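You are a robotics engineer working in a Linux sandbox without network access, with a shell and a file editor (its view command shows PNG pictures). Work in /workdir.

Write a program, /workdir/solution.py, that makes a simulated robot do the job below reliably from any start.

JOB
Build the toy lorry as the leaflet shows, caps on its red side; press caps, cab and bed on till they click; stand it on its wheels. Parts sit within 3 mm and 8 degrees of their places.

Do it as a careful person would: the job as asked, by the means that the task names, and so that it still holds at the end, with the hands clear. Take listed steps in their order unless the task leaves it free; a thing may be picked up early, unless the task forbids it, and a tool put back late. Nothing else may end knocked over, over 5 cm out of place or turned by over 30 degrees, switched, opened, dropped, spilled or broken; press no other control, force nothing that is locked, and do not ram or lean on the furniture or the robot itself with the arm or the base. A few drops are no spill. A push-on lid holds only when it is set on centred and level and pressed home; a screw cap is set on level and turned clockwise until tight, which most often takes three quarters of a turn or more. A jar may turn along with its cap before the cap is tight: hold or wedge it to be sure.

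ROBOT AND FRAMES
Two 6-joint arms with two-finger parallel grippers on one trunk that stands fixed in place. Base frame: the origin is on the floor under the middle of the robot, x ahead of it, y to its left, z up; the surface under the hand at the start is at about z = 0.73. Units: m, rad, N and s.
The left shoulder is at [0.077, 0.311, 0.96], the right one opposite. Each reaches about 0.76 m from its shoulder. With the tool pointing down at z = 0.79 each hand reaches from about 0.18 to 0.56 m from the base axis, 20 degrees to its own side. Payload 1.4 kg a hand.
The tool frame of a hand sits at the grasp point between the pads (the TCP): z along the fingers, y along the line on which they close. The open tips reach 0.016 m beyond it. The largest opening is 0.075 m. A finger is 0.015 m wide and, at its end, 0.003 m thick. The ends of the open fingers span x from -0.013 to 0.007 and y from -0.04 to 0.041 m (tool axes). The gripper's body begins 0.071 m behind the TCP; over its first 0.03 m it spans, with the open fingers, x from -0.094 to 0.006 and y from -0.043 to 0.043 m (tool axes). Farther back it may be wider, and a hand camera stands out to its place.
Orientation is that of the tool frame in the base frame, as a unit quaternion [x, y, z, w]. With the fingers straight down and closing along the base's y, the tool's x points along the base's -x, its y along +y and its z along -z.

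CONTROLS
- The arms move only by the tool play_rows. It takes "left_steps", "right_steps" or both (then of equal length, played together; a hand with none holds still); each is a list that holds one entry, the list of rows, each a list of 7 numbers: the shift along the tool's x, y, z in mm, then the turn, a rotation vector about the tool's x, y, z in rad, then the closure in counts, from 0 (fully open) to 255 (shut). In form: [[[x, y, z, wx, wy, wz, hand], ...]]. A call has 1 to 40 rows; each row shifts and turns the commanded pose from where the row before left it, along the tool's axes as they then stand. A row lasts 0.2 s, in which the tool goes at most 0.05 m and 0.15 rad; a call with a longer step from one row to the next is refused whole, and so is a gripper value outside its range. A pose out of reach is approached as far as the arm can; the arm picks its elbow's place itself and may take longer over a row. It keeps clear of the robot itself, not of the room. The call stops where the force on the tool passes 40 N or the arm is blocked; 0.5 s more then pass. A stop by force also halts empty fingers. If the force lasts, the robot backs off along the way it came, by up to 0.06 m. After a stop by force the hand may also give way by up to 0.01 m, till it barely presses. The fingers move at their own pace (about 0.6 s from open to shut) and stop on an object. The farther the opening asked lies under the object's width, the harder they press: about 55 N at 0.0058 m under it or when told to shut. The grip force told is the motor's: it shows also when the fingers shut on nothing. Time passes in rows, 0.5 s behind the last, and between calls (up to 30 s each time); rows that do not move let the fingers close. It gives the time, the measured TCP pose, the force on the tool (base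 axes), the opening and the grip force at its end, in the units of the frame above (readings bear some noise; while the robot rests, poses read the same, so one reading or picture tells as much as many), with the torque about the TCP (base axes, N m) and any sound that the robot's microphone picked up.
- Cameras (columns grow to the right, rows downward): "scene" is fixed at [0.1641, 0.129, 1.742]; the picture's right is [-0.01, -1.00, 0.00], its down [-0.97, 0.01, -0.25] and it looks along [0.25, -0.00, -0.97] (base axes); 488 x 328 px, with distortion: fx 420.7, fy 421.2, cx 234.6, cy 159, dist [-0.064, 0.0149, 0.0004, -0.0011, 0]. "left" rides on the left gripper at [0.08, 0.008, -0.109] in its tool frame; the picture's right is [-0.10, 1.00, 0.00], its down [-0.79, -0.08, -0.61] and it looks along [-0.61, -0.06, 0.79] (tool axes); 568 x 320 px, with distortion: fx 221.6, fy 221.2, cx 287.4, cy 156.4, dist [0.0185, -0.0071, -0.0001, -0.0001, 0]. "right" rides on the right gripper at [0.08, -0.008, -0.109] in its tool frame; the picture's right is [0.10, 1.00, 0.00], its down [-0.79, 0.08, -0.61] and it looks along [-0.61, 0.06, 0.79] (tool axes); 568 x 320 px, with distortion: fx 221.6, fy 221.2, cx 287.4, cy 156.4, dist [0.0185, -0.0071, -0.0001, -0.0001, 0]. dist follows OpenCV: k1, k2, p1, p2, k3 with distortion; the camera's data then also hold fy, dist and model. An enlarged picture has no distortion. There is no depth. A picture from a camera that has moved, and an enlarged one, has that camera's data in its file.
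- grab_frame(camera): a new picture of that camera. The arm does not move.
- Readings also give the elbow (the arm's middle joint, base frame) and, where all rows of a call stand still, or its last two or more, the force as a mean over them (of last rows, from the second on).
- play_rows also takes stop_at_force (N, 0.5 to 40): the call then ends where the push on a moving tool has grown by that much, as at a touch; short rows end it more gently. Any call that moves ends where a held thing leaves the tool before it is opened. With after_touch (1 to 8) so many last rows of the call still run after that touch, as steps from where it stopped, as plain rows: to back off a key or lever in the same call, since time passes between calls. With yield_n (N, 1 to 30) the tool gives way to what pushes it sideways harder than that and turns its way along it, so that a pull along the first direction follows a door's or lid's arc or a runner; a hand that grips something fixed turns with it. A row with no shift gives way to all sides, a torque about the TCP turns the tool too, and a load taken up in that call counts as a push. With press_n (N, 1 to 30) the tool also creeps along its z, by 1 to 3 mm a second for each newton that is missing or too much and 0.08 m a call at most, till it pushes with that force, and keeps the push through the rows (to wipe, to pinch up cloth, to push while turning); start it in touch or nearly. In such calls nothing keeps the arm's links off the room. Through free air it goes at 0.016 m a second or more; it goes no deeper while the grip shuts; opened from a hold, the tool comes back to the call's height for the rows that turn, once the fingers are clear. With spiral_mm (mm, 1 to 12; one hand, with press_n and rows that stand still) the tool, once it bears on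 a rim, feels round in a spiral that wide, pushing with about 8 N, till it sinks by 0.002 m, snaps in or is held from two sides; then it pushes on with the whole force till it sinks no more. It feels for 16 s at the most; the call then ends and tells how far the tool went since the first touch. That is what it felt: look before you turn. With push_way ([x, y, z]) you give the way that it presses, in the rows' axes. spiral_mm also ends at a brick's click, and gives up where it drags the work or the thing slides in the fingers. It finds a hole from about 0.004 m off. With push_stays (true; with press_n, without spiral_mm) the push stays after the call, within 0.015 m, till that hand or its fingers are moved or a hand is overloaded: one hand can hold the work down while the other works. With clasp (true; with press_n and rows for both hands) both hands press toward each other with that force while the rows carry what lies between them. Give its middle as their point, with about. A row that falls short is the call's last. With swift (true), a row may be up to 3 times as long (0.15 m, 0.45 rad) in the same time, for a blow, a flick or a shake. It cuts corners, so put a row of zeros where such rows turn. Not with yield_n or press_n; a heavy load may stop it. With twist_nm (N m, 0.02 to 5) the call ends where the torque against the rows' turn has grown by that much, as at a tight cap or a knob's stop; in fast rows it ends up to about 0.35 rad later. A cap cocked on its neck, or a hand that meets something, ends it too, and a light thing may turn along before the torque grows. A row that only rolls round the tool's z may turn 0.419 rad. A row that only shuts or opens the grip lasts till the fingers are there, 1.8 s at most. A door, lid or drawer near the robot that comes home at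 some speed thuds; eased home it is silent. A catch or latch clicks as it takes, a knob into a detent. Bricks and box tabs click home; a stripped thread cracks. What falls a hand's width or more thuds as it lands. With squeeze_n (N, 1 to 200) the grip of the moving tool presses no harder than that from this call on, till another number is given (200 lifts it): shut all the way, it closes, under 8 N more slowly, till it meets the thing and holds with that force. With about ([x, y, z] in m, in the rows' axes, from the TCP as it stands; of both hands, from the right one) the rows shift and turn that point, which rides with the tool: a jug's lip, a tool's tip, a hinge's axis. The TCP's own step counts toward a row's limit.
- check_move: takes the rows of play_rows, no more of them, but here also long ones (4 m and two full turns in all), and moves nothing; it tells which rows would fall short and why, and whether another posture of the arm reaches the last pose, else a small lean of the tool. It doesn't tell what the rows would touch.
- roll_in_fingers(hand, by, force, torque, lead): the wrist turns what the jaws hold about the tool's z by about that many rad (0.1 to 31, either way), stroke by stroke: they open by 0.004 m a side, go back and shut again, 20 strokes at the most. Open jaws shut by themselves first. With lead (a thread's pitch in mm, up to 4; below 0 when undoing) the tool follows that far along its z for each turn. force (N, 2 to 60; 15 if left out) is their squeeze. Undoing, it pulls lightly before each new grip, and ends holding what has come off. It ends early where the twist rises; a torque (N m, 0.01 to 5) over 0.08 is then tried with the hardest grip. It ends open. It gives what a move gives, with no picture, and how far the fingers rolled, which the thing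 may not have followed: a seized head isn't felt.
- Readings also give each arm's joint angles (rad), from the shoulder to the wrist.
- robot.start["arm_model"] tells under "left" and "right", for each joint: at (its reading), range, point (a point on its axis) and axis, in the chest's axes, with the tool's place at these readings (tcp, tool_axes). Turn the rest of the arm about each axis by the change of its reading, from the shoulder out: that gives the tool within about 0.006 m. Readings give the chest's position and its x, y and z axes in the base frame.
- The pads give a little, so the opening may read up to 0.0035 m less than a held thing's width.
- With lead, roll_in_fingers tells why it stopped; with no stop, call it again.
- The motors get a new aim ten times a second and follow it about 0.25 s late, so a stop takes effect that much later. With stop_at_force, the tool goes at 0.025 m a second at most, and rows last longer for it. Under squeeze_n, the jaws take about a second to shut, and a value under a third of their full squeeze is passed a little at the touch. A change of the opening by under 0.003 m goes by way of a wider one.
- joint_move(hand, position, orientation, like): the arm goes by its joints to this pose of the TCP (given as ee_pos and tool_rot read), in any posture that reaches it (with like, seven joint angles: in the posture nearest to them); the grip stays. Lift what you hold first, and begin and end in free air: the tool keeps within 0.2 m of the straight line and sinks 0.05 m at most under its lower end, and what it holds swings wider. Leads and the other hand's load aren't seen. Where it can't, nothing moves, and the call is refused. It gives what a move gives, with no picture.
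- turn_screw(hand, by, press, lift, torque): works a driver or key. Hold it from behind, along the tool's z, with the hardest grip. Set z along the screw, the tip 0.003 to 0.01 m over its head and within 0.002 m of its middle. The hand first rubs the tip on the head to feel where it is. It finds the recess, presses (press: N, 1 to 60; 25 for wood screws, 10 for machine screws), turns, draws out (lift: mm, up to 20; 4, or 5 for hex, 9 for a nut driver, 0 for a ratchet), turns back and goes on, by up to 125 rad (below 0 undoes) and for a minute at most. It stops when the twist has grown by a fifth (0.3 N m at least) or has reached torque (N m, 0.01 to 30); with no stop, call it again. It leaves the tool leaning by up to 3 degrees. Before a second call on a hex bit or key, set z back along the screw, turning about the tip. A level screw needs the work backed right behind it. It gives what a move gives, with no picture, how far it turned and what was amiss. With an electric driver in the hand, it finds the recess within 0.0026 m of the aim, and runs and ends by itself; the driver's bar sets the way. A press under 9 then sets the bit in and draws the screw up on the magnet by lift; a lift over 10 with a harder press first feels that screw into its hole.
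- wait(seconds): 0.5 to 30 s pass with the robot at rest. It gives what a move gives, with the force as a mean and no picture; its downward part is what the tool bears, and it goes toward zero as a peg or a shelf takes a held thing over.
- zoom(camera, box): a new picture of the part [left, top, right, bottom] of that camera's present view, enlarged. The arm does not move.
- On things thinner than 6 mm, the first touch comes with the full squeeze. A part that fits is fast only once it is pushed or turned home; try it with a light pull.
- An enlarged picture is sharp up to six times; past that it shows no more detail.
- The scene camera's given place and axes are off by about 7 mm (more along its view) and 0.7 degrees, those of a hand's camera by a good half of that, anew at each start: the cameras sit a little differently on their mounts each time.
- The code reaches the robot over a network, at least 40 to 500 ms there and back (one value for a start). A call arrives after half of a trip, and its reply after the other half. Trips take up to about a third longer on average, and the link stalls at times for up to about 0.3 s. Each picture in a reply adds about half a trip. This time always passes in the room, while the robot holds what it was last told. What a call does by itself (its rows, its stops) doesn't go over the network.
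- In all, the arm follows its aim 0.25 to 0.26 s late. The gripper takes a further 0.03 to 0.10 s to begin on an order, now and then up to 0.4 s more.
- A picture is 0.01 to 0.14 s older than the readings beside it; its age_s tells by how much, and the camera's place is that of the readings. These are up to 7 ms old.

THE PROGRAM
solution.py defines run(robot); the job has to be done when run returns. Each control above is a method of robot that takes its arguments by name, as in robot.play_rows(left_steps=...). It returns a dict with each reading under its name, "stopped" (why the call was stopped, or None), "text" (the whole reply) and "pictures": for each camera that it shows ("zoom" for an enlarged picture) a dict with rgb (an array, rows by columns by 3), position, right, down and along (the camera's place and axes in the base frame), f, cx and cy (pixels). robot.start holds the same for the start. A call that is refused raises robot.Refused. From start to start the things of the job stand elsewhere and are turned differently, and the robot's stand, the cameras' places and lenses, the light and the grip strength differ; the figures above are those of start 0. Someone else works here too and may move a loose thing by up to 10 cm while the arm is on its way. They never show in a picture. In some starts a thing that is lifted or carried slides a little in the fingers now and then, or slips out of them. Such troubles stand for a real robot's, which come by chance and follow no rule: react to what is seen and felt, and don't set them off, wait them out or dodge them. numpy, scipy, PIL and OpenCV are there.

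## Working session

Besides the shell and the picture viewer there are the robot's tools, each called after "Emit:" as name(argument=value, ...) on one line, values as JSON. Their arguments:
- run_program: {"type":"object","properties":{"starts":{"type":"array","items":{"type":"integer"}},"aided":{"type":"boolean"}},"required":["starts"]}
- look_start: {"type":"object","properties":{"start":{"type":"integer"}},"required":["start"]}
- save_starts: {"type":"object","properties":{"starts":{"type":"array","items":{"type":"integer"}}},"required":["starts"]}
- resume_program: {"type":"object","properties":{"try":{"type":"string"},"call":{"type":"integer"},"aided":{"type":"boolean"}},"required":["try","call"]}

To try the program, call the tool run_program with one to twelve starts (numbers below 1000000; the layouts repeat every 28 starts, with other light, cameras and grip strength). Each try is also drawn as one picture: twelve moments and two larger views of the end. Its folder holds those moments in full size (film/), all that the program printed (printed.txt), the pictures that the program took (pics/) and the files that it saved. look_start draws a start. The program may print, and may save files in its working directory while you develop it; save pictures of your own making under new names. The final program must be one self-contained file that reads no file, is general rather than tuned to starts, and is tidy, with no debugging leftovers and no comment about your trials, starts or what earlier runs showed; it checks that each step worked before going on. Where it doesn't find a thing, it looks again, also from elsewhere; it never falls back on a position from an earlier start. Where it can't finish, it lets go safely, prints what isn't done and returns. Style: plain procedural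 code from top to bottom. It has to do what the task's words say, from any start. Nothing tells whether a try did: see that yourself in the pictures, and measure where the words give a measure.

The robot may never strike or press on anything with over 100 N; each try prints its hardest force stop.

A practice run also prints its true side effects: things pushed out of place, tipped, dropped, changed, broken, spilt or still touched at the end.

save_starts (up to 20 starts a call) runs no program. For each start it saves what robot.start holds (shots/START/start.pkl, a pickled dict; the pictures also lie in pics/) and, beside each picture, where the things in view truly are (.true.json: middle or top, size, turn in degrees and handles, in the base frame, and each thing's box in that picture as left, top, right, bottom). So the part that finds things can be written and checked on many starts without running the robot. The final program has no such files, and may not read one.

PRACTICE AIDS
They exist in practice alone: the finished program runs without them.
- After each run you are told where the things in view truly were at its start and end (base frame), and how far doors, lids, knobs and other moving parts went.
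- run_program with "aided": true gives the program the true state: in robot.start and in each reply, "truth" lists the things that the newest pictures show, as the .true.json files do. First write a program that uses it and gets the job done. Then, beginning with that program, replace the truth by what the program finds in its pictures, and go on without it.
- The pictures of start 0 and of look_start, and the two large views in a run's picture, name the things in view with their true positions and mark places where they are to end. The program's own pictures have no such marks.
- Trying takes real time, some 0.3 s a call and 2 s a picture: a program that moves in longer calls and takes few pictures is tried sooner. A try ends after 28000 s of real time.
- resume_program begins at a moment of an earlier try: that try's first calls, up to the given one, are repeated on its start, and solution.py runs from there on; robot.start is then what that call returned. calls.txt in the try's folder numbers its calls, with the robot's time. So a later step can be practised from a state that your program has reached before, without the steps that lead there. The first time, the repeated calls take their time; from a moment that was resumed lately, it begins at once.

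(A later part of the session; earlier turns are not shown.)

```bash
cd /workdir && wc -l src/*.py && cat src/10_geometry.py src/20_shapes.py src/30_filter.py
```

```text
   153 src/10_geometry.py
    95 src/20_shapes.py
   216 src/30_filter.py
   199 src/40_vision.py
   129 src/50_motion.py
   124 src/55_room.py
   339 src/60_looking.py
   133 src/65_survey.py
   339 src/70_planning.py
   241 src/80_handling.py
   226 src/90_run.py
   152 src/dev.py
  2346 total
"""Builds the toy lorry on the two axles that stand in the jig, then stands it on its wheels.

The hand cameras find the parts by colour and measure them by fitting their outlines. A Kalman
filter joins these measurements and learns on the way how far each arm truly is from its readings.
"""
import functools
import itertools

import cv2
import numpy as np
from scipy.spatial import ConvexHull
from scipy.spatial.transform import Rotation

MM = 0.001
DEG = np.pi / 180
UP = np.array([0.0, 0.0, 1.0])
HANDS = ("left", "right")


class Record:
    """Named values."""

    def __init__(self, **values):
        self.__dict__.update(values)


class Setback(Exception):
    """An attempt at a step has failed."""


# ---------------------------------------------------------------- poses


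def turn_x(a):
    c, s = np.cos(a), np.sin(a)
    return np.array([[1, 0, 0], [0, c, -s], [0, s, c]])


def turn_y(a):
    c, s = np.cos(a), np.sin(a)
    return np.array([[c, 0, s], [0, 1, 0], [-s, 0, c]])


def turn_z(a):
    c, s = np.cos(a), np.sin(a)
    return np.array([[c, -s, 0], [s, c, 0], [0, 0, 1]])


def rotation(vector):
    return cv2.Rodrigues(np.array(vector, float))[0]


def rotation_vector(R):
    return Rotation.from_matrix(R).as_rotvec()


def pose(position=(0, 0, 0), R=np.eye(3)):
    T = np.eye(4)
    T[:3, :3], T[:3, 3] = R, position
    return T


def inverse(T):
    return pose(-T[:3, :3].T @ T[:3, 3], T[:3, :3].T)


def apply(T, points):
    return np.asarray(points) @ T[:3, :3].T + T[:3, 3]


def shifted(T, shift):
    return pose(T[:3, 3] + shift, T[:3, :3])


def nudged(T, step):
    """T after a shift and a turn about its own origin, both along the axes T is given in."""
    return pose(T[:3, 3] + step[:3], rotation(step[3:]) @ T[:3, :3])


def difference(A, B):
    """The step that nudges B to A."""
    return np.r_[A[:3, 3] - B[:3, 3], rotation_vector(A[:3, :3] @ B[:3, :3].T)]


def yaw_of(T):
    return np.arctan2(T[1, 0], T[0, 0])


def leaning(position, heading, lean):
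    """A tool pose with the fingers down, leaning so that they point toward the heading."""
    return pose(position, turn_z(heading) @ turn_y(np.pi - lean))


def norm(v):
    return np.linalg.norm(v, axis=-1)


# ---------------------------------------------------------------- the arms

BASE = {"left": np.array([0.06, 0.3, 0.96]), "right": np.array([0.06, -0.3, 0.96])}
OUTWARD = {"left": 1.0, "right": -1.0}
SHOULDER, UPPER_ARM, WRIST = 0.02, 0.264, 0.074
FOREARM, FOREARM_BEND = np.hypot(0.06, 0.245), np.arctan2(0.06, 0.245)
WRIST_TO_TCP = np.array([0.044, 0.0, 0.1663])
JOINT_LOW = np.array([-2.58, -1.535, 0.40, -1.535, -1.535, -2.059])
JOINT_HIGH = np.array([2.58, 2.059, 3.054, 1.535, 1.535, 2.059])
STRAIGHTEST = JOINT_LOW[2] + 0.035


def arm_chain(hand, q):
    """Shoulder, elbow, forearm's end, wrist frame and tool pose for six joint angles."""
    swing, tilt = turn_z(q[0]), q[1] + q[2] + q[3]
    out = swing[:, 0]
    shoulder = BASE[hand] + SHOULDER * out
    elbow = shoulder + UPPER_ARM * (np.sin(q[1]) * out + np.cos(q[1]) * UP)
    slope = q[1] + q[2] - FOREARM_BEND
    end = elbow + FOREARM * (np.sin(slope) * out + np.cos(slope) * UP)
    wrist = pose(end + WRIST * (np.sin(tilt) * out + np.cos(tilt) * UP), swing @ turn_y(tilt))
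    R = wrist[:3, :3] @ turn_x(q[4]) @ turn_z(q[5])
    return shoulder, elbow, end, wrist, pose(wrist[:3, 3] + R @ WRIST_TO_TCP, R)


def tool_pose(hand, q):
    return arm_chain(hand, q)[4]


def joint_angles(hand, T, straightest=FOREARM_BEND):
    """Joint angles for a tool pose, elbow up. A pose out of reach is approached with the elbow at its straightest."""
    wrist = T[:3, 3] - T[:3, :3] @ WRIST_TO_TCP - BASE[hand]
    swing = np.arctan2(wrist[1], wrist[0])
    R = turn_z(-swing) @ T[:3, :3]
    tilt = np.arctan2(R[0, 2], R[2, 2]) % (2 * np.pi)
    out = np.hypot(wrist[0], wrist[1]) - SHOULDER - WRIST * np.sin(tilt)
    up = wrist[2] - WRIST * np.cos(tilt)
    cosine = (out**2 + up**2 - UPPER_ARM**2 - FOREARM**2) / (2 * UPPER_ARM * FOREARM)
    bend = max(np.arccos(min(max(cosine, -1), 1)), straightest - FOREARM_BEND)
    lift = np.arctan2(out, up) - np.arctan2(FOREARM * np.sin(bend), UPPER_ARM + FOREARM * np.cos(bend))
    elbow = bend + FOREARM_BEND
    return np.array([swing, lift, elbow, tilt - lift - elbow,
                     -np.arctan2(R[1, 2], np.hypot(R[1, 0], R[1, 1])), np.arctan2(R[1, 0], R[1, 1])])


def gravity_load(hand, q):
    """Rough torques of the arm's own weight on its joints, under which the joints flex."""
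    shoulder, elbow, end, wrist, tool = arm_chain(hand, q)
    middle = wrist[:3, 3]
    masses = np.array([1.3, 1.0, 0.45, 1.0])
    centres = np.array([(shoulder + elbow) / 2, (elbow + end) / 2, (end + middle) / 2, middle + 0.05 * tool[:3, 2]])
    load = np.zeros(6)
    for joint, (origin, axis) in enumerate(zip((shoulder, elbow, end, middle), wrist[:3, [1, 1, 1, 0]].T)):
        lever = masses[joint:] @ (centres[joint:] - origin)
        load[joint + 1] = 9.81 * (lever[0] * axis[1] - lever[1] * axis[0])
    return load


# ---------------------------------------------------------------- shapes
# Everything is made of convex shapes. A shape's tone says how it stands out from what is behind it.


def shape(points, tone=None, rounding=0.0, facing=None, hollow=False):
    """A convex shape given in mm; one with a facing is a flat mark seen from that side only."""
    points = np.array(points, float) * MM
    planes = None
    if facing is None:
        planes = np.unique(ConvexHull(points).equations.round(7), axis=0) - [0, 0, 0, rounding * MM]
    return Record(points=points, tone=tone, rounding=rounding * MM, facing=facing, planes=planes,
                  middle=(points.max(0) + points.min(0)) / 2, half=np.ptp(points, axis=0) / 2 + rounding * MM,
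                  is_round=len(points) > 8, is_solid=facing is None and not hollow)


def block(xs, ys, zs, tone=None, rounding=0.0, **sort):
    spans = [(low + rounding, high - rounding) for low, high in (xs, ys, zs)]
    return shape(list(itertools.product(*spans)), tone, rounding, **sort)


def ring(radius, z, x=0.0, corners=40):
    angles = np.arange(corners) * 2 * np.pi / corners
    radius = radius * (1 + np.pi**2 / (3 * corners**2))
    return np.c_[x + radius * np.cos(angles), radius * np.sin(angles), np.full(corners, z)]


def drum(radius, low, high, tone=None, x=0.0, corners=40):
    return shape(np.r_[ring(radius, low, x, corners), ring(radius, high, x, corners)], tone)


def turned(profile, tone, rounding=0.0):
    """A shape as from a lathe, given by pairs of radius and height."""
    return shape(np.vstack([ring(radius, z, corners=24) for radius, z in profile]), tone, rounding)


def disc(radius, z, tone, x=0.0):
    return shape(ring(radius, z, x), tone, facing=UP)


TABLE_Z = 0.73
JIG_TOP, AXLE_LENGTH, AXLE_X = 18 * MM, 112 * MM, 55 * MM
CHASSIS_WIDTH, CHASSIS_DECK, AXLE_HEIGHT = 44 * MM, 18 * MM, 9 * MM
PEGS = (-63, -3, 35, 63)
PEG_LENGTH = 7 * MM
ON_DECK_X = {"cab": 53 * MM, "bed": -33 * MM}
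LEAFLET_SLOPE = 62 * DEG

SHAPES = {
    "table": [],
    "fingertips": [],
    "wheel": [drum(26, 0, 14, "dark"), disc(12.7, 14, "yellow")],
    "spacer": [turned([(5.15, 0.08), (5.5, 0.43), (5.5, 13.57), (5.15, 13.92)], "dark", 0.2)],
    "cap": [turned([(6, 0), (6, 12), (5.77, 13.15), (5.12, 14.12), (4.15, 14.77), (3, 15)], "red", 0.11)],
    "chassis": [block((-85, 85), (-22, 22), (0, 18), "wood"),
                block((-42, 42), (-22, -22), (3, 15), "red", facing=(0, -1, 0))]
               + [drum(3, 18, 25, x=x, corners=8) for x in PEGS],
    "cab": [block((-30, 30), (-23, 23), (0, 9), "blue"), block((-30, 8), (-23, 23), (9, 50), "blue", 2),
            block((8, 30), (-23, 23), (9, 27), "blue", 2)],
    "bed": [block((-50, 50), (-27, 27), (0, 28), "yellow", hollow=True)]
           + [block((-50, 50), ys, (0, 28)) for ys in ((-27, -23), (23, 27))]
           + [block(xs, (-27, 27), (0, 28)) for xs in ((-50, -46), (46, 50))],
    "jig": [block((-85, 85), (-25, 25), (0, 18), "wood"), block((-106, 106), (-11, 11), (0, 6))],
    "stack": [block((-85, 85), (-26, 26), (18, 118))],
    "stand": [block((-90, 165), (-450, 450), (810, 865)), drum(25, 865, 1700, x=-55, corners=8)]
             + [shape(np.r_[ring(58, 865, 60, 8), ring(58, 1010, 60, 8)] + (0, y, 0)) for y in (-300, 300)],
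    "axle": [turned([(2, 0), (2, 109), (0.8, 112)], "steel"), disc(6, 0, "light")],
    "leaflet": [block((-210, 210), (0, 300), (-150, 0)), block((-210, 210), (0, 300), (0, 0), "light", facing=UP)],
}
ROUND = ("wheel", "spacer", "cap", "axle")
HEIGHT = {"wheel": 14 * MM, "spacer": 14 * MM, "cap": 15 * MM, "chassis": 18 * MM, "cab": 50 * MM, "bed": 28 * MM,
          "jig": JIG_TOP}
WIDTH = {"wheel": 52 * MM, "spacer": 11 * MM, "cap": 12 * MM, "chassis": 44 * MM, "cab": 46 * MM, "bed": 54 * MM,
         "jig": 50 * MM}
LENGTH = {**WIDTH, "chassis": 170 * MM, "cab": 60 * MM, "bed": 100 * MM, "jig": 170 * MM}
WEIGHT = {"wheel": 0.35, "spacer": 0, "cap": 0, "chassis": 0.85, "cab": 0.7, "bed": 0.5}
PARTS = {"wheel": 4, "cab": 1, "bed": 1, "chassis": 1, "cap": 2, "spacer": 4}

# A finger in slices along the tool's z: (z, x of its back, thickness), in mm. Its front is at x = 7.
FINGER = [(16, -4.9, 2.8), (7, -9, 4), (-8, -24, 7), (-16, -32, 9), (-34, -54, 16), (-49, -89, 22), (-56, -110, 24),
          (-71, -110, 24)]
FULL_OPENING = 75 * MM
PINCH = np.array([1.5, 0, 10]) * MM


def finger_slab(slices, side, opening, tone=None):
    half = opening / MM / 2
    return shape([(x, side * y, z) for z, back, thick in slices for x in (7, back) for y in (half, half + thick)], tone)


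def gripper_shapes(opening):
    """The fingers and the body behind them, as far as they hide things from the hand's camera."""
    return [block((-94, 8), (-45, 45), (-95, -62))] + [
        finger_slab(slices, side, opening) for side in (-1, 1) for slices in (FINGER[:3], FINGER[2:5], FINGER[4:])]


# ---------------------------------------------------------------- what is known: a Kalman filter
# Each arm has 27 unknowns: joint offsets, joint flex, a passing joint error, the camera's seat and a shift of its base.
# Each thing has 6: its pose on its parent, which is another thing or a hand.

PER_ARM = 27
OFFSET, FLEX, PASSING, SEAT, SHIFT = (slice(first, first + 6) for first in range(0, PER_ARM, 6))
USUAL_FLEX = np.array([0, 1.3, 0, 9.5, 2, 0]) * 1e-3
PASSING_SPREAD = np.array([3.0, 3.0, 3.0, 3.5, 3.5, 3.5]) * 1e-3
PASSING_TRAVEL = np.array([0.01, 0.3, 0.3, 0.3, 0.05, 0.05])
ARM_SPREAD = np.r_[np.array([0.9, 1.2, 1.4, 3, 2, 2.6]) * DEG, np.array([0, 1.2, 2.5, 6, 6, 0]) * 1e-3,
                   PASSING_SPREAD, np.array([3, 3, 7]) * MM, [0.35 * DEG] * 3, [40 * MM] * 3]


def spread(shift, turn):
    """Six standard deviations from shifts in mm and turns in degrees."""
    return np.r_[np.broadcast_to(shift, 3) * MM, np.broadcast_to(turn, 3) * DEG]


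def lying_spread(kind, T):
    """How little is known of a thing that rests somewhere near T on the table."""
    return spread((50, 50, 0.1), (0.1, 0.1, 0 if kind in ROUND and abs(T[2, 2]) > 0.9 else 15))


def cross_matrix(v):
    return np.array([[0, -v[2], v[1]], [v[2], 0, -v[0]], [-v[1], v[0], 0]])


def to_twist(origin, axes):
    """Maps a step about origin, along axes, to a twist of the base frame."""
    return np.block([[axes, cross_matrix(origin) @ axes], [np.zeros((3, 3)), axes]])


def start_filter(w):
    """The errors of an arm may be large, but they leave the tool at its reading in front of the shoulder."""
    w.P = np.diag(np.r_[ARM_SPREAD, ARM_SPREAD]**2)
    for hand, arm in w.arms.items():
        arm.x[FLEX] = USUAL_FLEX
        point, weight = np.array([0.46, 0.305 * OUTWARD[hand], 0.92]), np.eye(3) / (2 * MM)**2
        q = joint_angles(hand, leaning(point, 0, 0))
        J = np.linalg.solve(to_twist(point, np.eye(3)), tool_twists(w, arm, q))[:3]
        learn(w, J, weight, weight @ (point - tool_at(arm, q + joint_error(arm, q))[:3, 3]))


def rows_of(w, thing):
    first = 2 * PER_ARM + 6 * w.things.index(thing)
    return np.arange(first, first + 6)


def add_thing(w, kind, parent, T, deviations):
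    thing = Record(kind=kind, parent=parent, T=T, shapes=SHAPES[kind], seen=0, missed=0, direction=0)
    w.things.append(thing)
    w.P = np.pad(w.P, (0, 6))
    w.P[-6:, -6:] = np.diag(deviations**2)
    return thing


def drop_thing(w, thing):
    for child in children(w, thing):
        drop_thing(w, child)
    rows = rows_of(w, thing)
    w.P = np.delete(np.delete(w.P, rows, 0), rows, 1)
    w.things.remove(thing)


def children(w, parent):
    return [thing for thing in w.things if thing.parent is parent]


def family(w, thing):
    return [thing] + [member for child in children(w, thing) for member in family(w, child)]


def base_of(w, thing):
    """What carries the thing and is itself on the table or in a hand, or else the thing itself."""
    return thing if thing is w.table or thing.parent.kind in ("table", "arm") else base_of(w, thing.parent)


def loose(w, kind):
    return [thing for thing in children(w, w.table) if thing.kind == kind]


def joint_error(arm, q):
    return arm.x[OFFSET] + arm.x[FLEX] * gravity_load(arm.hand, q) + arm.x[PASSING]


def true_joints(arm):
    return arm.q + joint_error(arm, arm.q)


def tool_at(arm, true):
    """Where the tool truly is at these true joint angles."""
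    return shifted(tool_pose(arm.hand, true), arm.x[SHIFT])


def give(arm, true):
    """How far the joints have to bend to make up for the shift of the base."""
    return joint_angles(arm.hand, tool_at(arm, true)) - true


def where(item):
    """The best estimate of a thing's or a tool's true pose."""
    if item is None:
        return np.eye(4)
    if item.kind == "arm":
        return tool_at(item, true_joints(item))
    return where(item.parent) @ item.T


def spot_under(thing):
    return np.r_[where(thing)[:2, 3], TABLE_Z]


def corners_of(thing, T):
    return apply(T, np.vstack([s.points for s in thing.shapes]))


def reading_for(arm, true):
    """The joint readings at which the joints truly have these angles."""
    return true - joint_error(arm, true - arm.x[OFFSET])


def joints_at(arm, T, straightest=FOREARM_BEND):
    return joint_angles(arm.hand, shifted(T, -arm.x[SHIFT]), straightest)


def joints_toward(arm, T):
    """The true joint angles that bring the tool to T, or as near to it as the elbow allows."""
    T = tool_pose(arm.hand, joint_angles(arm.hand, T, STRAIGHTEST))
    return joints_at(arm, T, STRAIGHTEST + max(arm.x[OFFSET][2], 0))


def camera_pose(arm):
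    return where(arm) @ arm.mount @ nudged(np.eye(4), arm.x[SEAT])


def tool_twists(w, arm, q):
    true = q + joint_error(arm, q)
    T = tool_at(arm, true)
    steps = [difference(tool_at(arm, true + 1e-5 * e), T) / 1e-5 for e in np.eye(6)]
    joints = to_twist(T[:3, 3], np.eye(3)) @ np.transpose(steps)
    J = np.zeros((6, len(w.P)))
    J[:, arm.rows[:18]] = np.hstack([joints, joints * gravity_load(arm.hand, q), joints])
    J[:3, arm.rows[SHIFT]] = np.eye(3)
    return J


def twists(w, item):
    """How a thing's or a tool's pose depends on the unknowns."""
    if item is None:
        return np.zeros((6, len(w.P)))
    if item.kind == "arm":
        return tool_twists(w, item, item.q)
    J = twists(w, item.parent)
    J[:, rows_of(w, item)] = to_twist(where(item)[:3, 3], where(item.parent)[:3, :3])
    return J


def camera_twists(w, arm):
    J, C = twists(w, arm), camera_pose(arm)
    J[:, arm.rows[SEAT]] = to_twist(C[:3, 3], C[:3, :3])
    return J


def note_joints(w, arm, q):
    """Takes new joint readings; the passing error fades with the way gone."""
    way = abs(q - arm.q) + 0.01 * norm(q - arm.q)
    kept = np.exp(-np.maximum(way / PASSING_TRAVEL, norm(q - arm.q) / 0.6))
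    rows = arm.rows[PASSING]
    arm.q = q
    arm.x[PASSING] *= kept
    w.P[rows] *= kept[:, None]
    w.P[:, rows] *= kept
    w.P[rows, rows] += (1 - kept**2) * PASSING_SPREAD**2


def loosen(w, thing, deviations, axes=np.eye(3)):
    """The thing may have moved on its parent by about so much, along the parent's axes or the given ones."""
    rows, steps = rows_of(w, thing), np.kron(np.eye(2), axes) * deviations
    w.P[np.ix_(rows, rows)] += steps @ steps.T


def play_of(w, thing):
    """How far the thing may be from its estimated place on its parent."""
    return 4 * np.sqrt(np.diag(w.P)[rows_of(w, thing)[:3]].max())


def seat(w, thing, parent, T, deviations):
    """The thing is known to sit on parent at T."""
    rows = rows_of(w, thing)
    w.P[rows], w.P[:, rows] = 0, 0
    thing.parent, thing.T = parent, T
    loosen(w, thing, deviations)


def hand_over(w, thing, parent):
    """The thing stays where it is and from now on moves with parent."""
    T, frame, rows = where(thing), where(parent), rows_of(w, thing)
    A = np.eye(len(w.P))
    A[rows] = np.linalg.solve(to_twist(T[:3, 3], frame[:3, :3]), twists(w, thing) - twists(w, parent))
    w.P = A @ w.P @ A.T
    thing.parent, thing.T = parent, inverse(frame) @ T


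def learn(w, J, weight, pull):
    """Takes in a measurement of J times the unknowns, given as an information matrix and vector."""
    PJ = w.P @ J.T
    gain = PJ @ np.linalg.inv(np.eye(len(J)) + weight @ J @ PJ)
    step = gain @ pull
    w.P -= gain @ weight @ PJ.T
    w.P = (w.P + w.P.T) / 2
    for arm in w.arms.values():
        arm.x += step[arm.rows]
    for thing, own in zip(w.things, step[2 * PER_ARM:].reshape(-1, 6)):
        thing.T = nudged(thing.T, own)
```

```bash
cd /workdir && cat src/40_vision.py src/50_motion.py
```

```text
# ---------------------------------------------------------------- measuring in pictures

CUES = {"dark": ("dark", "grey"), "steel": ("dark", "light")}


def tone_of(tone, rgb):
    """A number that is higher on a shape of that tone than around it."""
    r, g, b = rgb[..., 0], rgb[..., 1], rgb[..., 2]
    if tone in ("dark", "light"):
        return (-0.5 if tone == "dark" else 0.5) * np.log((r + g + b) / 3 + 12)
    if tone == "grey":
        return -abs(tone_of("wood", rgb))
    more, less = {"yellow": (g, b), "wood": (r, b), "red": (r, g), "blue": (b, r)}[tone]
    return (more - less) / (more + less + 20)


def pixels(view, points):
    return points[..., :2] / points[..., 2:] * view.f + view.centre


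def rays(view, uv):
    uv = np.asarray(uv, float)
    return np.concatenate([(uv - view.centre) / view.f, np.ones(uv.shape[:-1] + (1,))], -1)


def on_level(view, uv, z):
    """Where the sight lines through these pixels meet the level z, in the base frame."""
    C = camera_pose(view.arm)
    along = rays(view, uv) @ C[:3, :3].T
    return C[:3, 3] + along * (z - C[2, 3]) / np.minimum(along[..., 2:], -1e-3)


def in_view(view, uv, margin):
    return np.all((uv > margin) & (uv < np.array(view.rgb.shape[1::-1]) - 1 - margin), axis=-1)


def colours(view, uv):
    grid = uv.reshape(len(uv), -1, 2).astype(np.float32)
    return cv2.remap(view.rgb, grid, None, cv2.INTER_LINEAR, borderMode=cv2.BORDER_REPLICATE).reshape(*uv.shape[:-1], 3)


def solids_in_view(w, view, but):
    """The planes, in the camera's frame, of all that may hide the thing `but`."""
    to_camera = inverse(camera_pose(view.arm))
    bodies = [(where(t), t.shapes, 0.3 * MM) for t in w.things if t is not but]
    if but.kind != "fingertips":
        bodies.append((where(view.arm), gripper_shapes(view.opening), 0.6 * MM))
    return [s.planes @ inverse(to_camera @ T) - [0, 0, 0, margin]
            for T, shapes, margin in bodies for s in shapes if s.planes is not None]


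def crossed(points, planes, reach=0.993):
    """Which sight lines pass through the convex solid before reach times the way to the points."""
    slope = points @ planes[:, :3].T
    meet = -planes[:, 3] / np.where(abs(slope) < 1e-12, 1e-12, slope)
    enter = np.where(slope < 0, meet, 0).max(1, initial=0)
    return enter < np.where(slope >= 0, meet, reach).min(1, initial=reach)


def shape_outline(view, s, M):
    """Points on the outline of one shape at the pose M in the camera's frame, and outward normals in the picture."""
    corners = apply(M, s.points)
    if corners[:, 2].min() < 0.01:
        return None
    if s.facing is not None and M[:3, :3] @ s.facing @ corners.mean(0) > -0.15 * norm(corners.mean(0)):
        return None
    uv = pixels(view, corners)
    order = cv2.convexHull(uv.astype(np.float32), returnPoints=False).ravel()
    ahead = np.roll(order, -1)
    side = uv[ahead] - uv[order]
    ends = np.cumsum(norm(side))
    if s.facing is not None and ends[-1] < 30:
        return None
    count = int(np.clip(ends[-1] / 4, 12, 240))
    along = (np.arange(count) + 0.5) * ends[-1] / count
    k = np.searchsorted(ends, along)
    share = (1 - (ends[k] - along) / norm(side[k]))[:, None]
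    near, far = corners[order[k]], corners[ahead[k]]
    share = share * near[:, 2:] / (share * near[:, 2:] + (1 - share) * far[:, 2:])
    points = near + share * (far - near)
    normals = side[k][:, ::-1] * [1, -1] / norm(side[k])[:, None]
    outward = np.c_[normals, -np.sum(normals * points[:, :2], 1) / points[:, 2]]
    return points + s.rounding * outward / norm(outward)[:, None], normals


def outline(view, thing, M, solids):
    """The visible outline: points, normals and which shape each belongs to; and the share that is visible."""
    found, total = [], 0
    own = [(s, s.planes @ inverse(M)) for s in thing.shapes if s.planes is not None]
    for number, s in enumerate(thing.shapes):
        drawn = s.tone and shape_outline(view, s, M)
        if not drawn:
            continue
        points, normals = drawn
        beside = [rays(view, pixels(view, points) + k * normals) * points[:, 2:] for k in (-2, 2)]
        keep = np.ones(len(points), bool)
        for other, planes in own:
            if other is not s and s.facing is None:
                keep &= ~crossed(beside[1], planes, 9)
        total += keep.sum()
        keep &= in_view(view, pixels(view, points), 4)
        for planes in solids:
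            keep &= ~crossed(beside[1], planes) & ~crossed(beside[0], planes, 0.97)
        found.append((points[keep], normals[keep], np.full(keep.sum(), number)))
    if not found:
        return np.zeros((0, 3)), np.zeros((0, 2)), np.zeros(0, int), 0.0
    points, normals, numbers = (np.concatenate(part) for part in zip(*found))
    return points, normals, numbers, len(points) / max(total, 1)


def edge_profiles(view, thing, points, normals, numbers, reach):
    """Across each outline point, from -reach to reach pixels: how like its edge it looks, and the colour slope."""
    across = np.arange(-reach - 2, reach + 3)[:, None, None] * normals[:, None, None]
    along = np.array([-1.5, 0, 1.5])[:, None] * (normals[:, ::-1] * [1, -1])[:, None, None]
    rgb = colours(view, pixels(view, points)[:, None, None] + across + along).mean(2)
    score = np.zeros((len(points), 2 * reach + 1))
    for number in np.unique(numbers):
        tone, own = thing.shapes[number].tone, numbers == number
        level = np.array([tone_of(cue, rgb[own]) for cue in CUES.get(tone, [tone])])
        score[own] = (level[..., :-4] + 2 * level[..., 1:-3] - 2 * level[..., 3:-1] - level[..., 4:]).max(0) / 3
    slope = norm(rgb[:, 3:-1] - rgb[:, 1:-3])
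    return np.maximum(score, 0) / (abs(score) + 0.08), slope


def best_shift(score, normals, reach):
    """The shift in the picture that lays the most outline points on edges."""
    steps = np.arange(-reach, reach + 1)
    shifts = np.stack(np.meshgrid(steps, steps), -1).reshape(-1, 2)
    shifts = shifts[norm(shifts) <= reach]
    places = np.rint(shifts @ normals.T).astype(int) + reach
    total = score[np.arange(len(normals)), places].mean(1) * (1 - 0.15 * (norm(shifts) / reach)**2)
    return shifts[total.argmax()]


def nearest_edges(score, slope, expected, width):
    """For each outline point the offset of its edge, to a fraction of a pixel, and the edge's strength."""
    reach = score.shape[1] // 2
    offsets, rows = np.arange(-reach, reach + 1), np.arange(len(score))
    peak = (score * np.exp(-0.5 * ((offsets - expected[:, None]) / width)**2)).argmax(1)
    strength = score[rows, peak]
    peak = np.where(abs(offsets - offsets[peak, None]) <= 1, slope * (score + 0.1), -1)[:, 1:-1].argmax(1) + 1
    before, top, after = (slope[rows, peak + k] for k in (-1, 0, 1))
    fraction = 0.5 * (before - after) / np.minimum(before + after - 2 * top, -1e-6)
    return offsets[peak] + np.clip(fraction, -1, 1), strength


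def edge_equations(view, thing, M, points, normals, numbers):
    """How each edge offset changes with a step of M, and with a bias in the size of its shape."""
    along = np.c_[normals, -np.sum(normals * points[:, :2], 1) / points[:, 2]] * view.f / points[:, 2:]
    return np.hstack([along, np.cross(points - M[:3, 3], along), np.eye(len(thing.shapes))[numbers]])


def fit(w, view, thing, start=None, reach=None):
    """Fits a thing's outline to the picture, from its estimated pose or from start. None if it is hidden."""
    C = camera_pose(view.arm)
    expected = inverse(C) @ where(thing)
    M = expected if start is None else inverse(C) @ start
    J = np.linalg.solve(to_twist(where(thing)[:3, 3], C[:3, :3]), twists(w, thing) - camera_twists(w, view.arm))
    noise = spread(0.1 + 0.25 * norm(M[:3, 3]) / MM / view.f, 0.12)**2
    doubt = J @ w.P @ J.T + np.diag(noise)
    if reach is None:
        reach = 3 + 3 * view.f * np.sqrt(np.trace(doubt[:3, :3])) / norm(M[:3, 3])
    solids = solids_in_view(w, view, thing)
    prior = np.eye(6 + len(thing.shapes)) / (0.5**2 + (0.1 * MM * view.f / norm(M[:3, 3]))**2)
    prior[:6, :6] = np.linalg.inv(doubt)
    for width in (None, 4, 2.5, 1.5, 1.5):
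        points, normals, numbers, share = outline(view, thing, M, solids)
        if len(points) < 8:
            return None
        span = int(2 * width + 1 if width else np.clip(reach, 4, 45))
        score, slope = edge_profiles(view, thing, points, normals, numbers, span)
        guess = np.zeros(len(points)) if width else normals @ best_shift(score, normals, span)
        width = width or np.clip(span / 4, 2, 6)
        offsets, strength = nearest_edges(score, slope, guess, width)
        A = edge_equations(view, thing, M, points, normals, numbers)
        gone = np.r_[difference(M, expected), np.zeros(len(thing.shapes))]
        for _ in range(4):
            trust = strength**2 / (1 + ((offsets - guess) / (0.5 * width))**2)**2 / 0.45**2
            step = np.linalg.solve(A.T * trust @ A + prior, A.T @ (trust * offsets) - prior @ gone)
            guess = A @ step
        linear_about, M = M, nudged(M, step[:6])
    H, pull = A.T * trust @ A, A.T @ (trust * offsets)
    blend = H[:6, 6:] @ np.linalg.inv(H[6:, 6:] + prior[6:, 6:])
    weight = H[:6, :6] - blend @ H[6:, :6]
    pull = pull[:6] - blend @ pull[6:] + weight @ difference(linear_about, expected)
    soften = np.linalg.inv(np.eye(6) + weight * noise)
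    agree = (abs(offsets - guess) < 1.2) & (strength > 0.3)
    moved = difference(M, expected)
    return Record(J=J, weight=soften @ weight, pull=soften @ pull, pose=C @ M, share=share, count=len(agree),
                  agreeing=agree.sum(), support=agree.mean(), merit=2 * agree.sum() - len(agree),
                  surprise=np.sqrt(moved @ prior[:6, :6] @ moved),
                  contrast=np.percentile(strength[numbers == numbers[0]], 25))


def accept(w, thing, found):
    learn(w, found.J, found.weight, found.pull)
    thing.seen, thing.missed = thing.seen + 1, 0


# ---------------------------------------------------------------- moving an arm
# The joints are soft: each trails its aim by its friction and its load, so aims are set relative to the readings.

STIFFNESS = np.array([80, 80, 80, 10, 10, 10])
IDLE_LAG, LAG_PER_LOAD = np.array([3.3, 3.6, 5, 4, 4.5, 4.6]) * 1e-3, np.array([0, 1.2, 1, 5.5, 4, 0]) * 1e-3
GIVE_PER_ROW = 0.013
SLOWING_DOWN = np.r_[0:16:4, 16:1000:10] * MM


def reading_pose(reply, hand):
    return pose(reply[hand + "_ee_pos"], Rotation.from_quat(reply[hand + "_tool_rot"]).as_matrix())


def listen(w, reply):
    w.heard += "".join(line for line in reply["text"].splitlines() if line.startswith("heard"))


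def lose(w, thing, reason):
    """Forgets a thing that has to be looked for again, and gives up the attempt."""
    w.last_seen[thing.kind] = spot_under(thing)
    if thing in w.things:
        drop_thing(w, thing)
    raise Setback(f"the {thing.kind} {reason}")


def take_readings(w, reply):
    for hand, arm in w.arms.items():
        note_joints(w, arm, joint_angles(hand, reading_pose(reply, hand)))
        arm.opening, arm.force = reply[hand + "_width"], np.array(reply[hand + "_contact_force"])
        arm.joints = list(reply[hand + "_joint angles"])
    listen(w, reply)


def play(w, arm, aims):
    """Plays one row for each of these joint aims. A stop, or the loss of what the hand holds, is a setback."""
    aims = np.clip(aims, JOINT_LOW, JOINT_HIGH)
    for first in range(0, len(aims), 40):
        poses = [tool_pose(arm.hand, q) for q in [arm.aim, *aims[first:first + 40]]]
        steps = [inverse(a) @ b for a, b in zip(poses, poses[1:])]
        rows = [[*(step[:3, 3] / MM).tolist(), *rotation_vector(step[:3, :3]).tolist(), arm.closure] for step in steps]
        reply = w.robot.play_rows(**{arm.hand + "_steps": [rows]})
        take_readings(w, reply)
        arm.aim = aims[first:first + 40][-1]
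        arm.adrift |= "out of reach" in reply["text"]
        if reply["stopped"]:
            arm.aim, arm.way, arm.load, arm.adrift = arm.q, np.zeros(6), 0, True
        for thing in children(w, arm):
            if arm.opening < 0.8 * arm.width - 2 * MM or "left the tool" in (reply["stopped"] or ""):
                lose(w, thing, "has slipped out of the fingers")
        if reply["stopped"]:
            raise Setback(reply["stopped"])


def reset_aim(w, arm):
    """After a stop the aim is known only roughly. In free air, this sets it anew."""
    T, q = tool_pose(arm.hand, arm.q), arm.q
    take_readings(w, w.robot.joint_move(hand=arm.hand, position=T[:3, 3].tolist(), like=arm.joints,
                                        orientation=Rotation.from_matrix(T[:3, :3]).as_quat().tolist()))
    arm.aim, arm.way, arm.load, arm.adrift = q, np.zeros(6), 0, False


def between(hand, a, b, stride):
    """Joint angles from after a up to b, so spaced that the tool goes at most stride from one to the next."""
    poses = [tool_pose(hand, q) for q in np.linspace(a, b, 7)]
    fastest = np.max([[norm(d[:3]), norm(d[3:])] for d in map(difference, poses[1:], poses)], 0)
    return list(np.linspace(a, b, 2 + int(6 * max(fastest / (stride, 0.13))))[1:])


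def friction_lag(arm, q):
    return IDLE_LAG + LAG_PER_LOAD * abs(gravity_load(arm.hand, q))


def sag(arm, q, load):
    """How far the joints give under this weight at the pinch point."""
    heights = [apply(tool_pose(arm.hand, q + step), PINCH)[2] for step in np.eye(7, 6) * 1e-5]
    return load * (heights[6] - heights[:6]) / 1e-5 / STIFFNESS


def weight_held(w, arm):
    return sum(WEIGHT[member.kind] for thing in children(w, arm) for member in family(w, thing))


def paced(arm, aims):
    """The aims after the first, with more rows where the joints' give changes fast, for it follows only slowly."""
    changes = abs(np.diff([give(arm, aim + arm.x[OFFSET]) for aim in aims], axis=0)).max(1)
    return [row for a, b, change in zip(aims, aims[1:], changes)
            for row in np.linspace(a, b, 2 + int(change / GIVE_PER_ROW))[1:]]


def follow(w, arm, places):
    """Leads the joint readings through these places."""
    aims, last = [arm.aim], arm.q
    lead = (arm.aim - arm.q + sag(arm, arm.q, arm.load)) / friction_lag(arm, arm.q)
    arm.load = weight_held(w, arm)
    for place in places:
        moves = abs(place - last) > 1e-3
        way = np.where(moves, np.sign(place - last), arm.way)
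        kept = np.exp(-abs(place - last) / 0.3)
        lead = np.where(way == arm.way, kept * lead + (1 - kept) * way, 1.1 * way + 0.25 * lead)
        aim = place + lead * friction_lag(arm, place) - sag(arm, place, arm.load)
        aims += between(arm.hand, aims[-1], aim, 40 * MM)
        arm.way, last = way, np.where(moves, place, last)
    play(w, arm, paced(arm, aims))


def glide(w, arm, *goals):
    """Moves the tool along straight lines through these true poses, slowly as it comes to each."""
    poses = []
    for start, goal in zip((where(arm),) + goals, goals):
        step = difference(goal, start)
        length = max(norm(step[:3]), 0.1 * norm(step[3:]), MM)
        poses += [nudged(start, step * (1 - left / length)) for left in SLOWING_DOWN[SLOWING_DOWN < length][::-1]]
    follow(w, arm, [reading_for(arm, joints_toward(arm, T)) for T in poses])


def push_down(w, arm, force):
    """Sets the joint aims so far beyond where the joints are that the hand pushes down with this force."""
    arm.way, arm.load = np.zeros(6), weight_held(w, arm)
    aim = arm.q + sag(arm, arm.q, force - arm.load)
    play(w, arm, between(arm.hand, arm.aim, aim, 10 * MM) + [aim])


def set_opening(w, arm, opening):
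    closure = int(np.clip(round(255 * (1 - opening / FULL_OPENING)), 0, 255))
    if closure != arm.closure:
        arm.closure = closure
        play(w, arm, [arm.aim] * 2)
```

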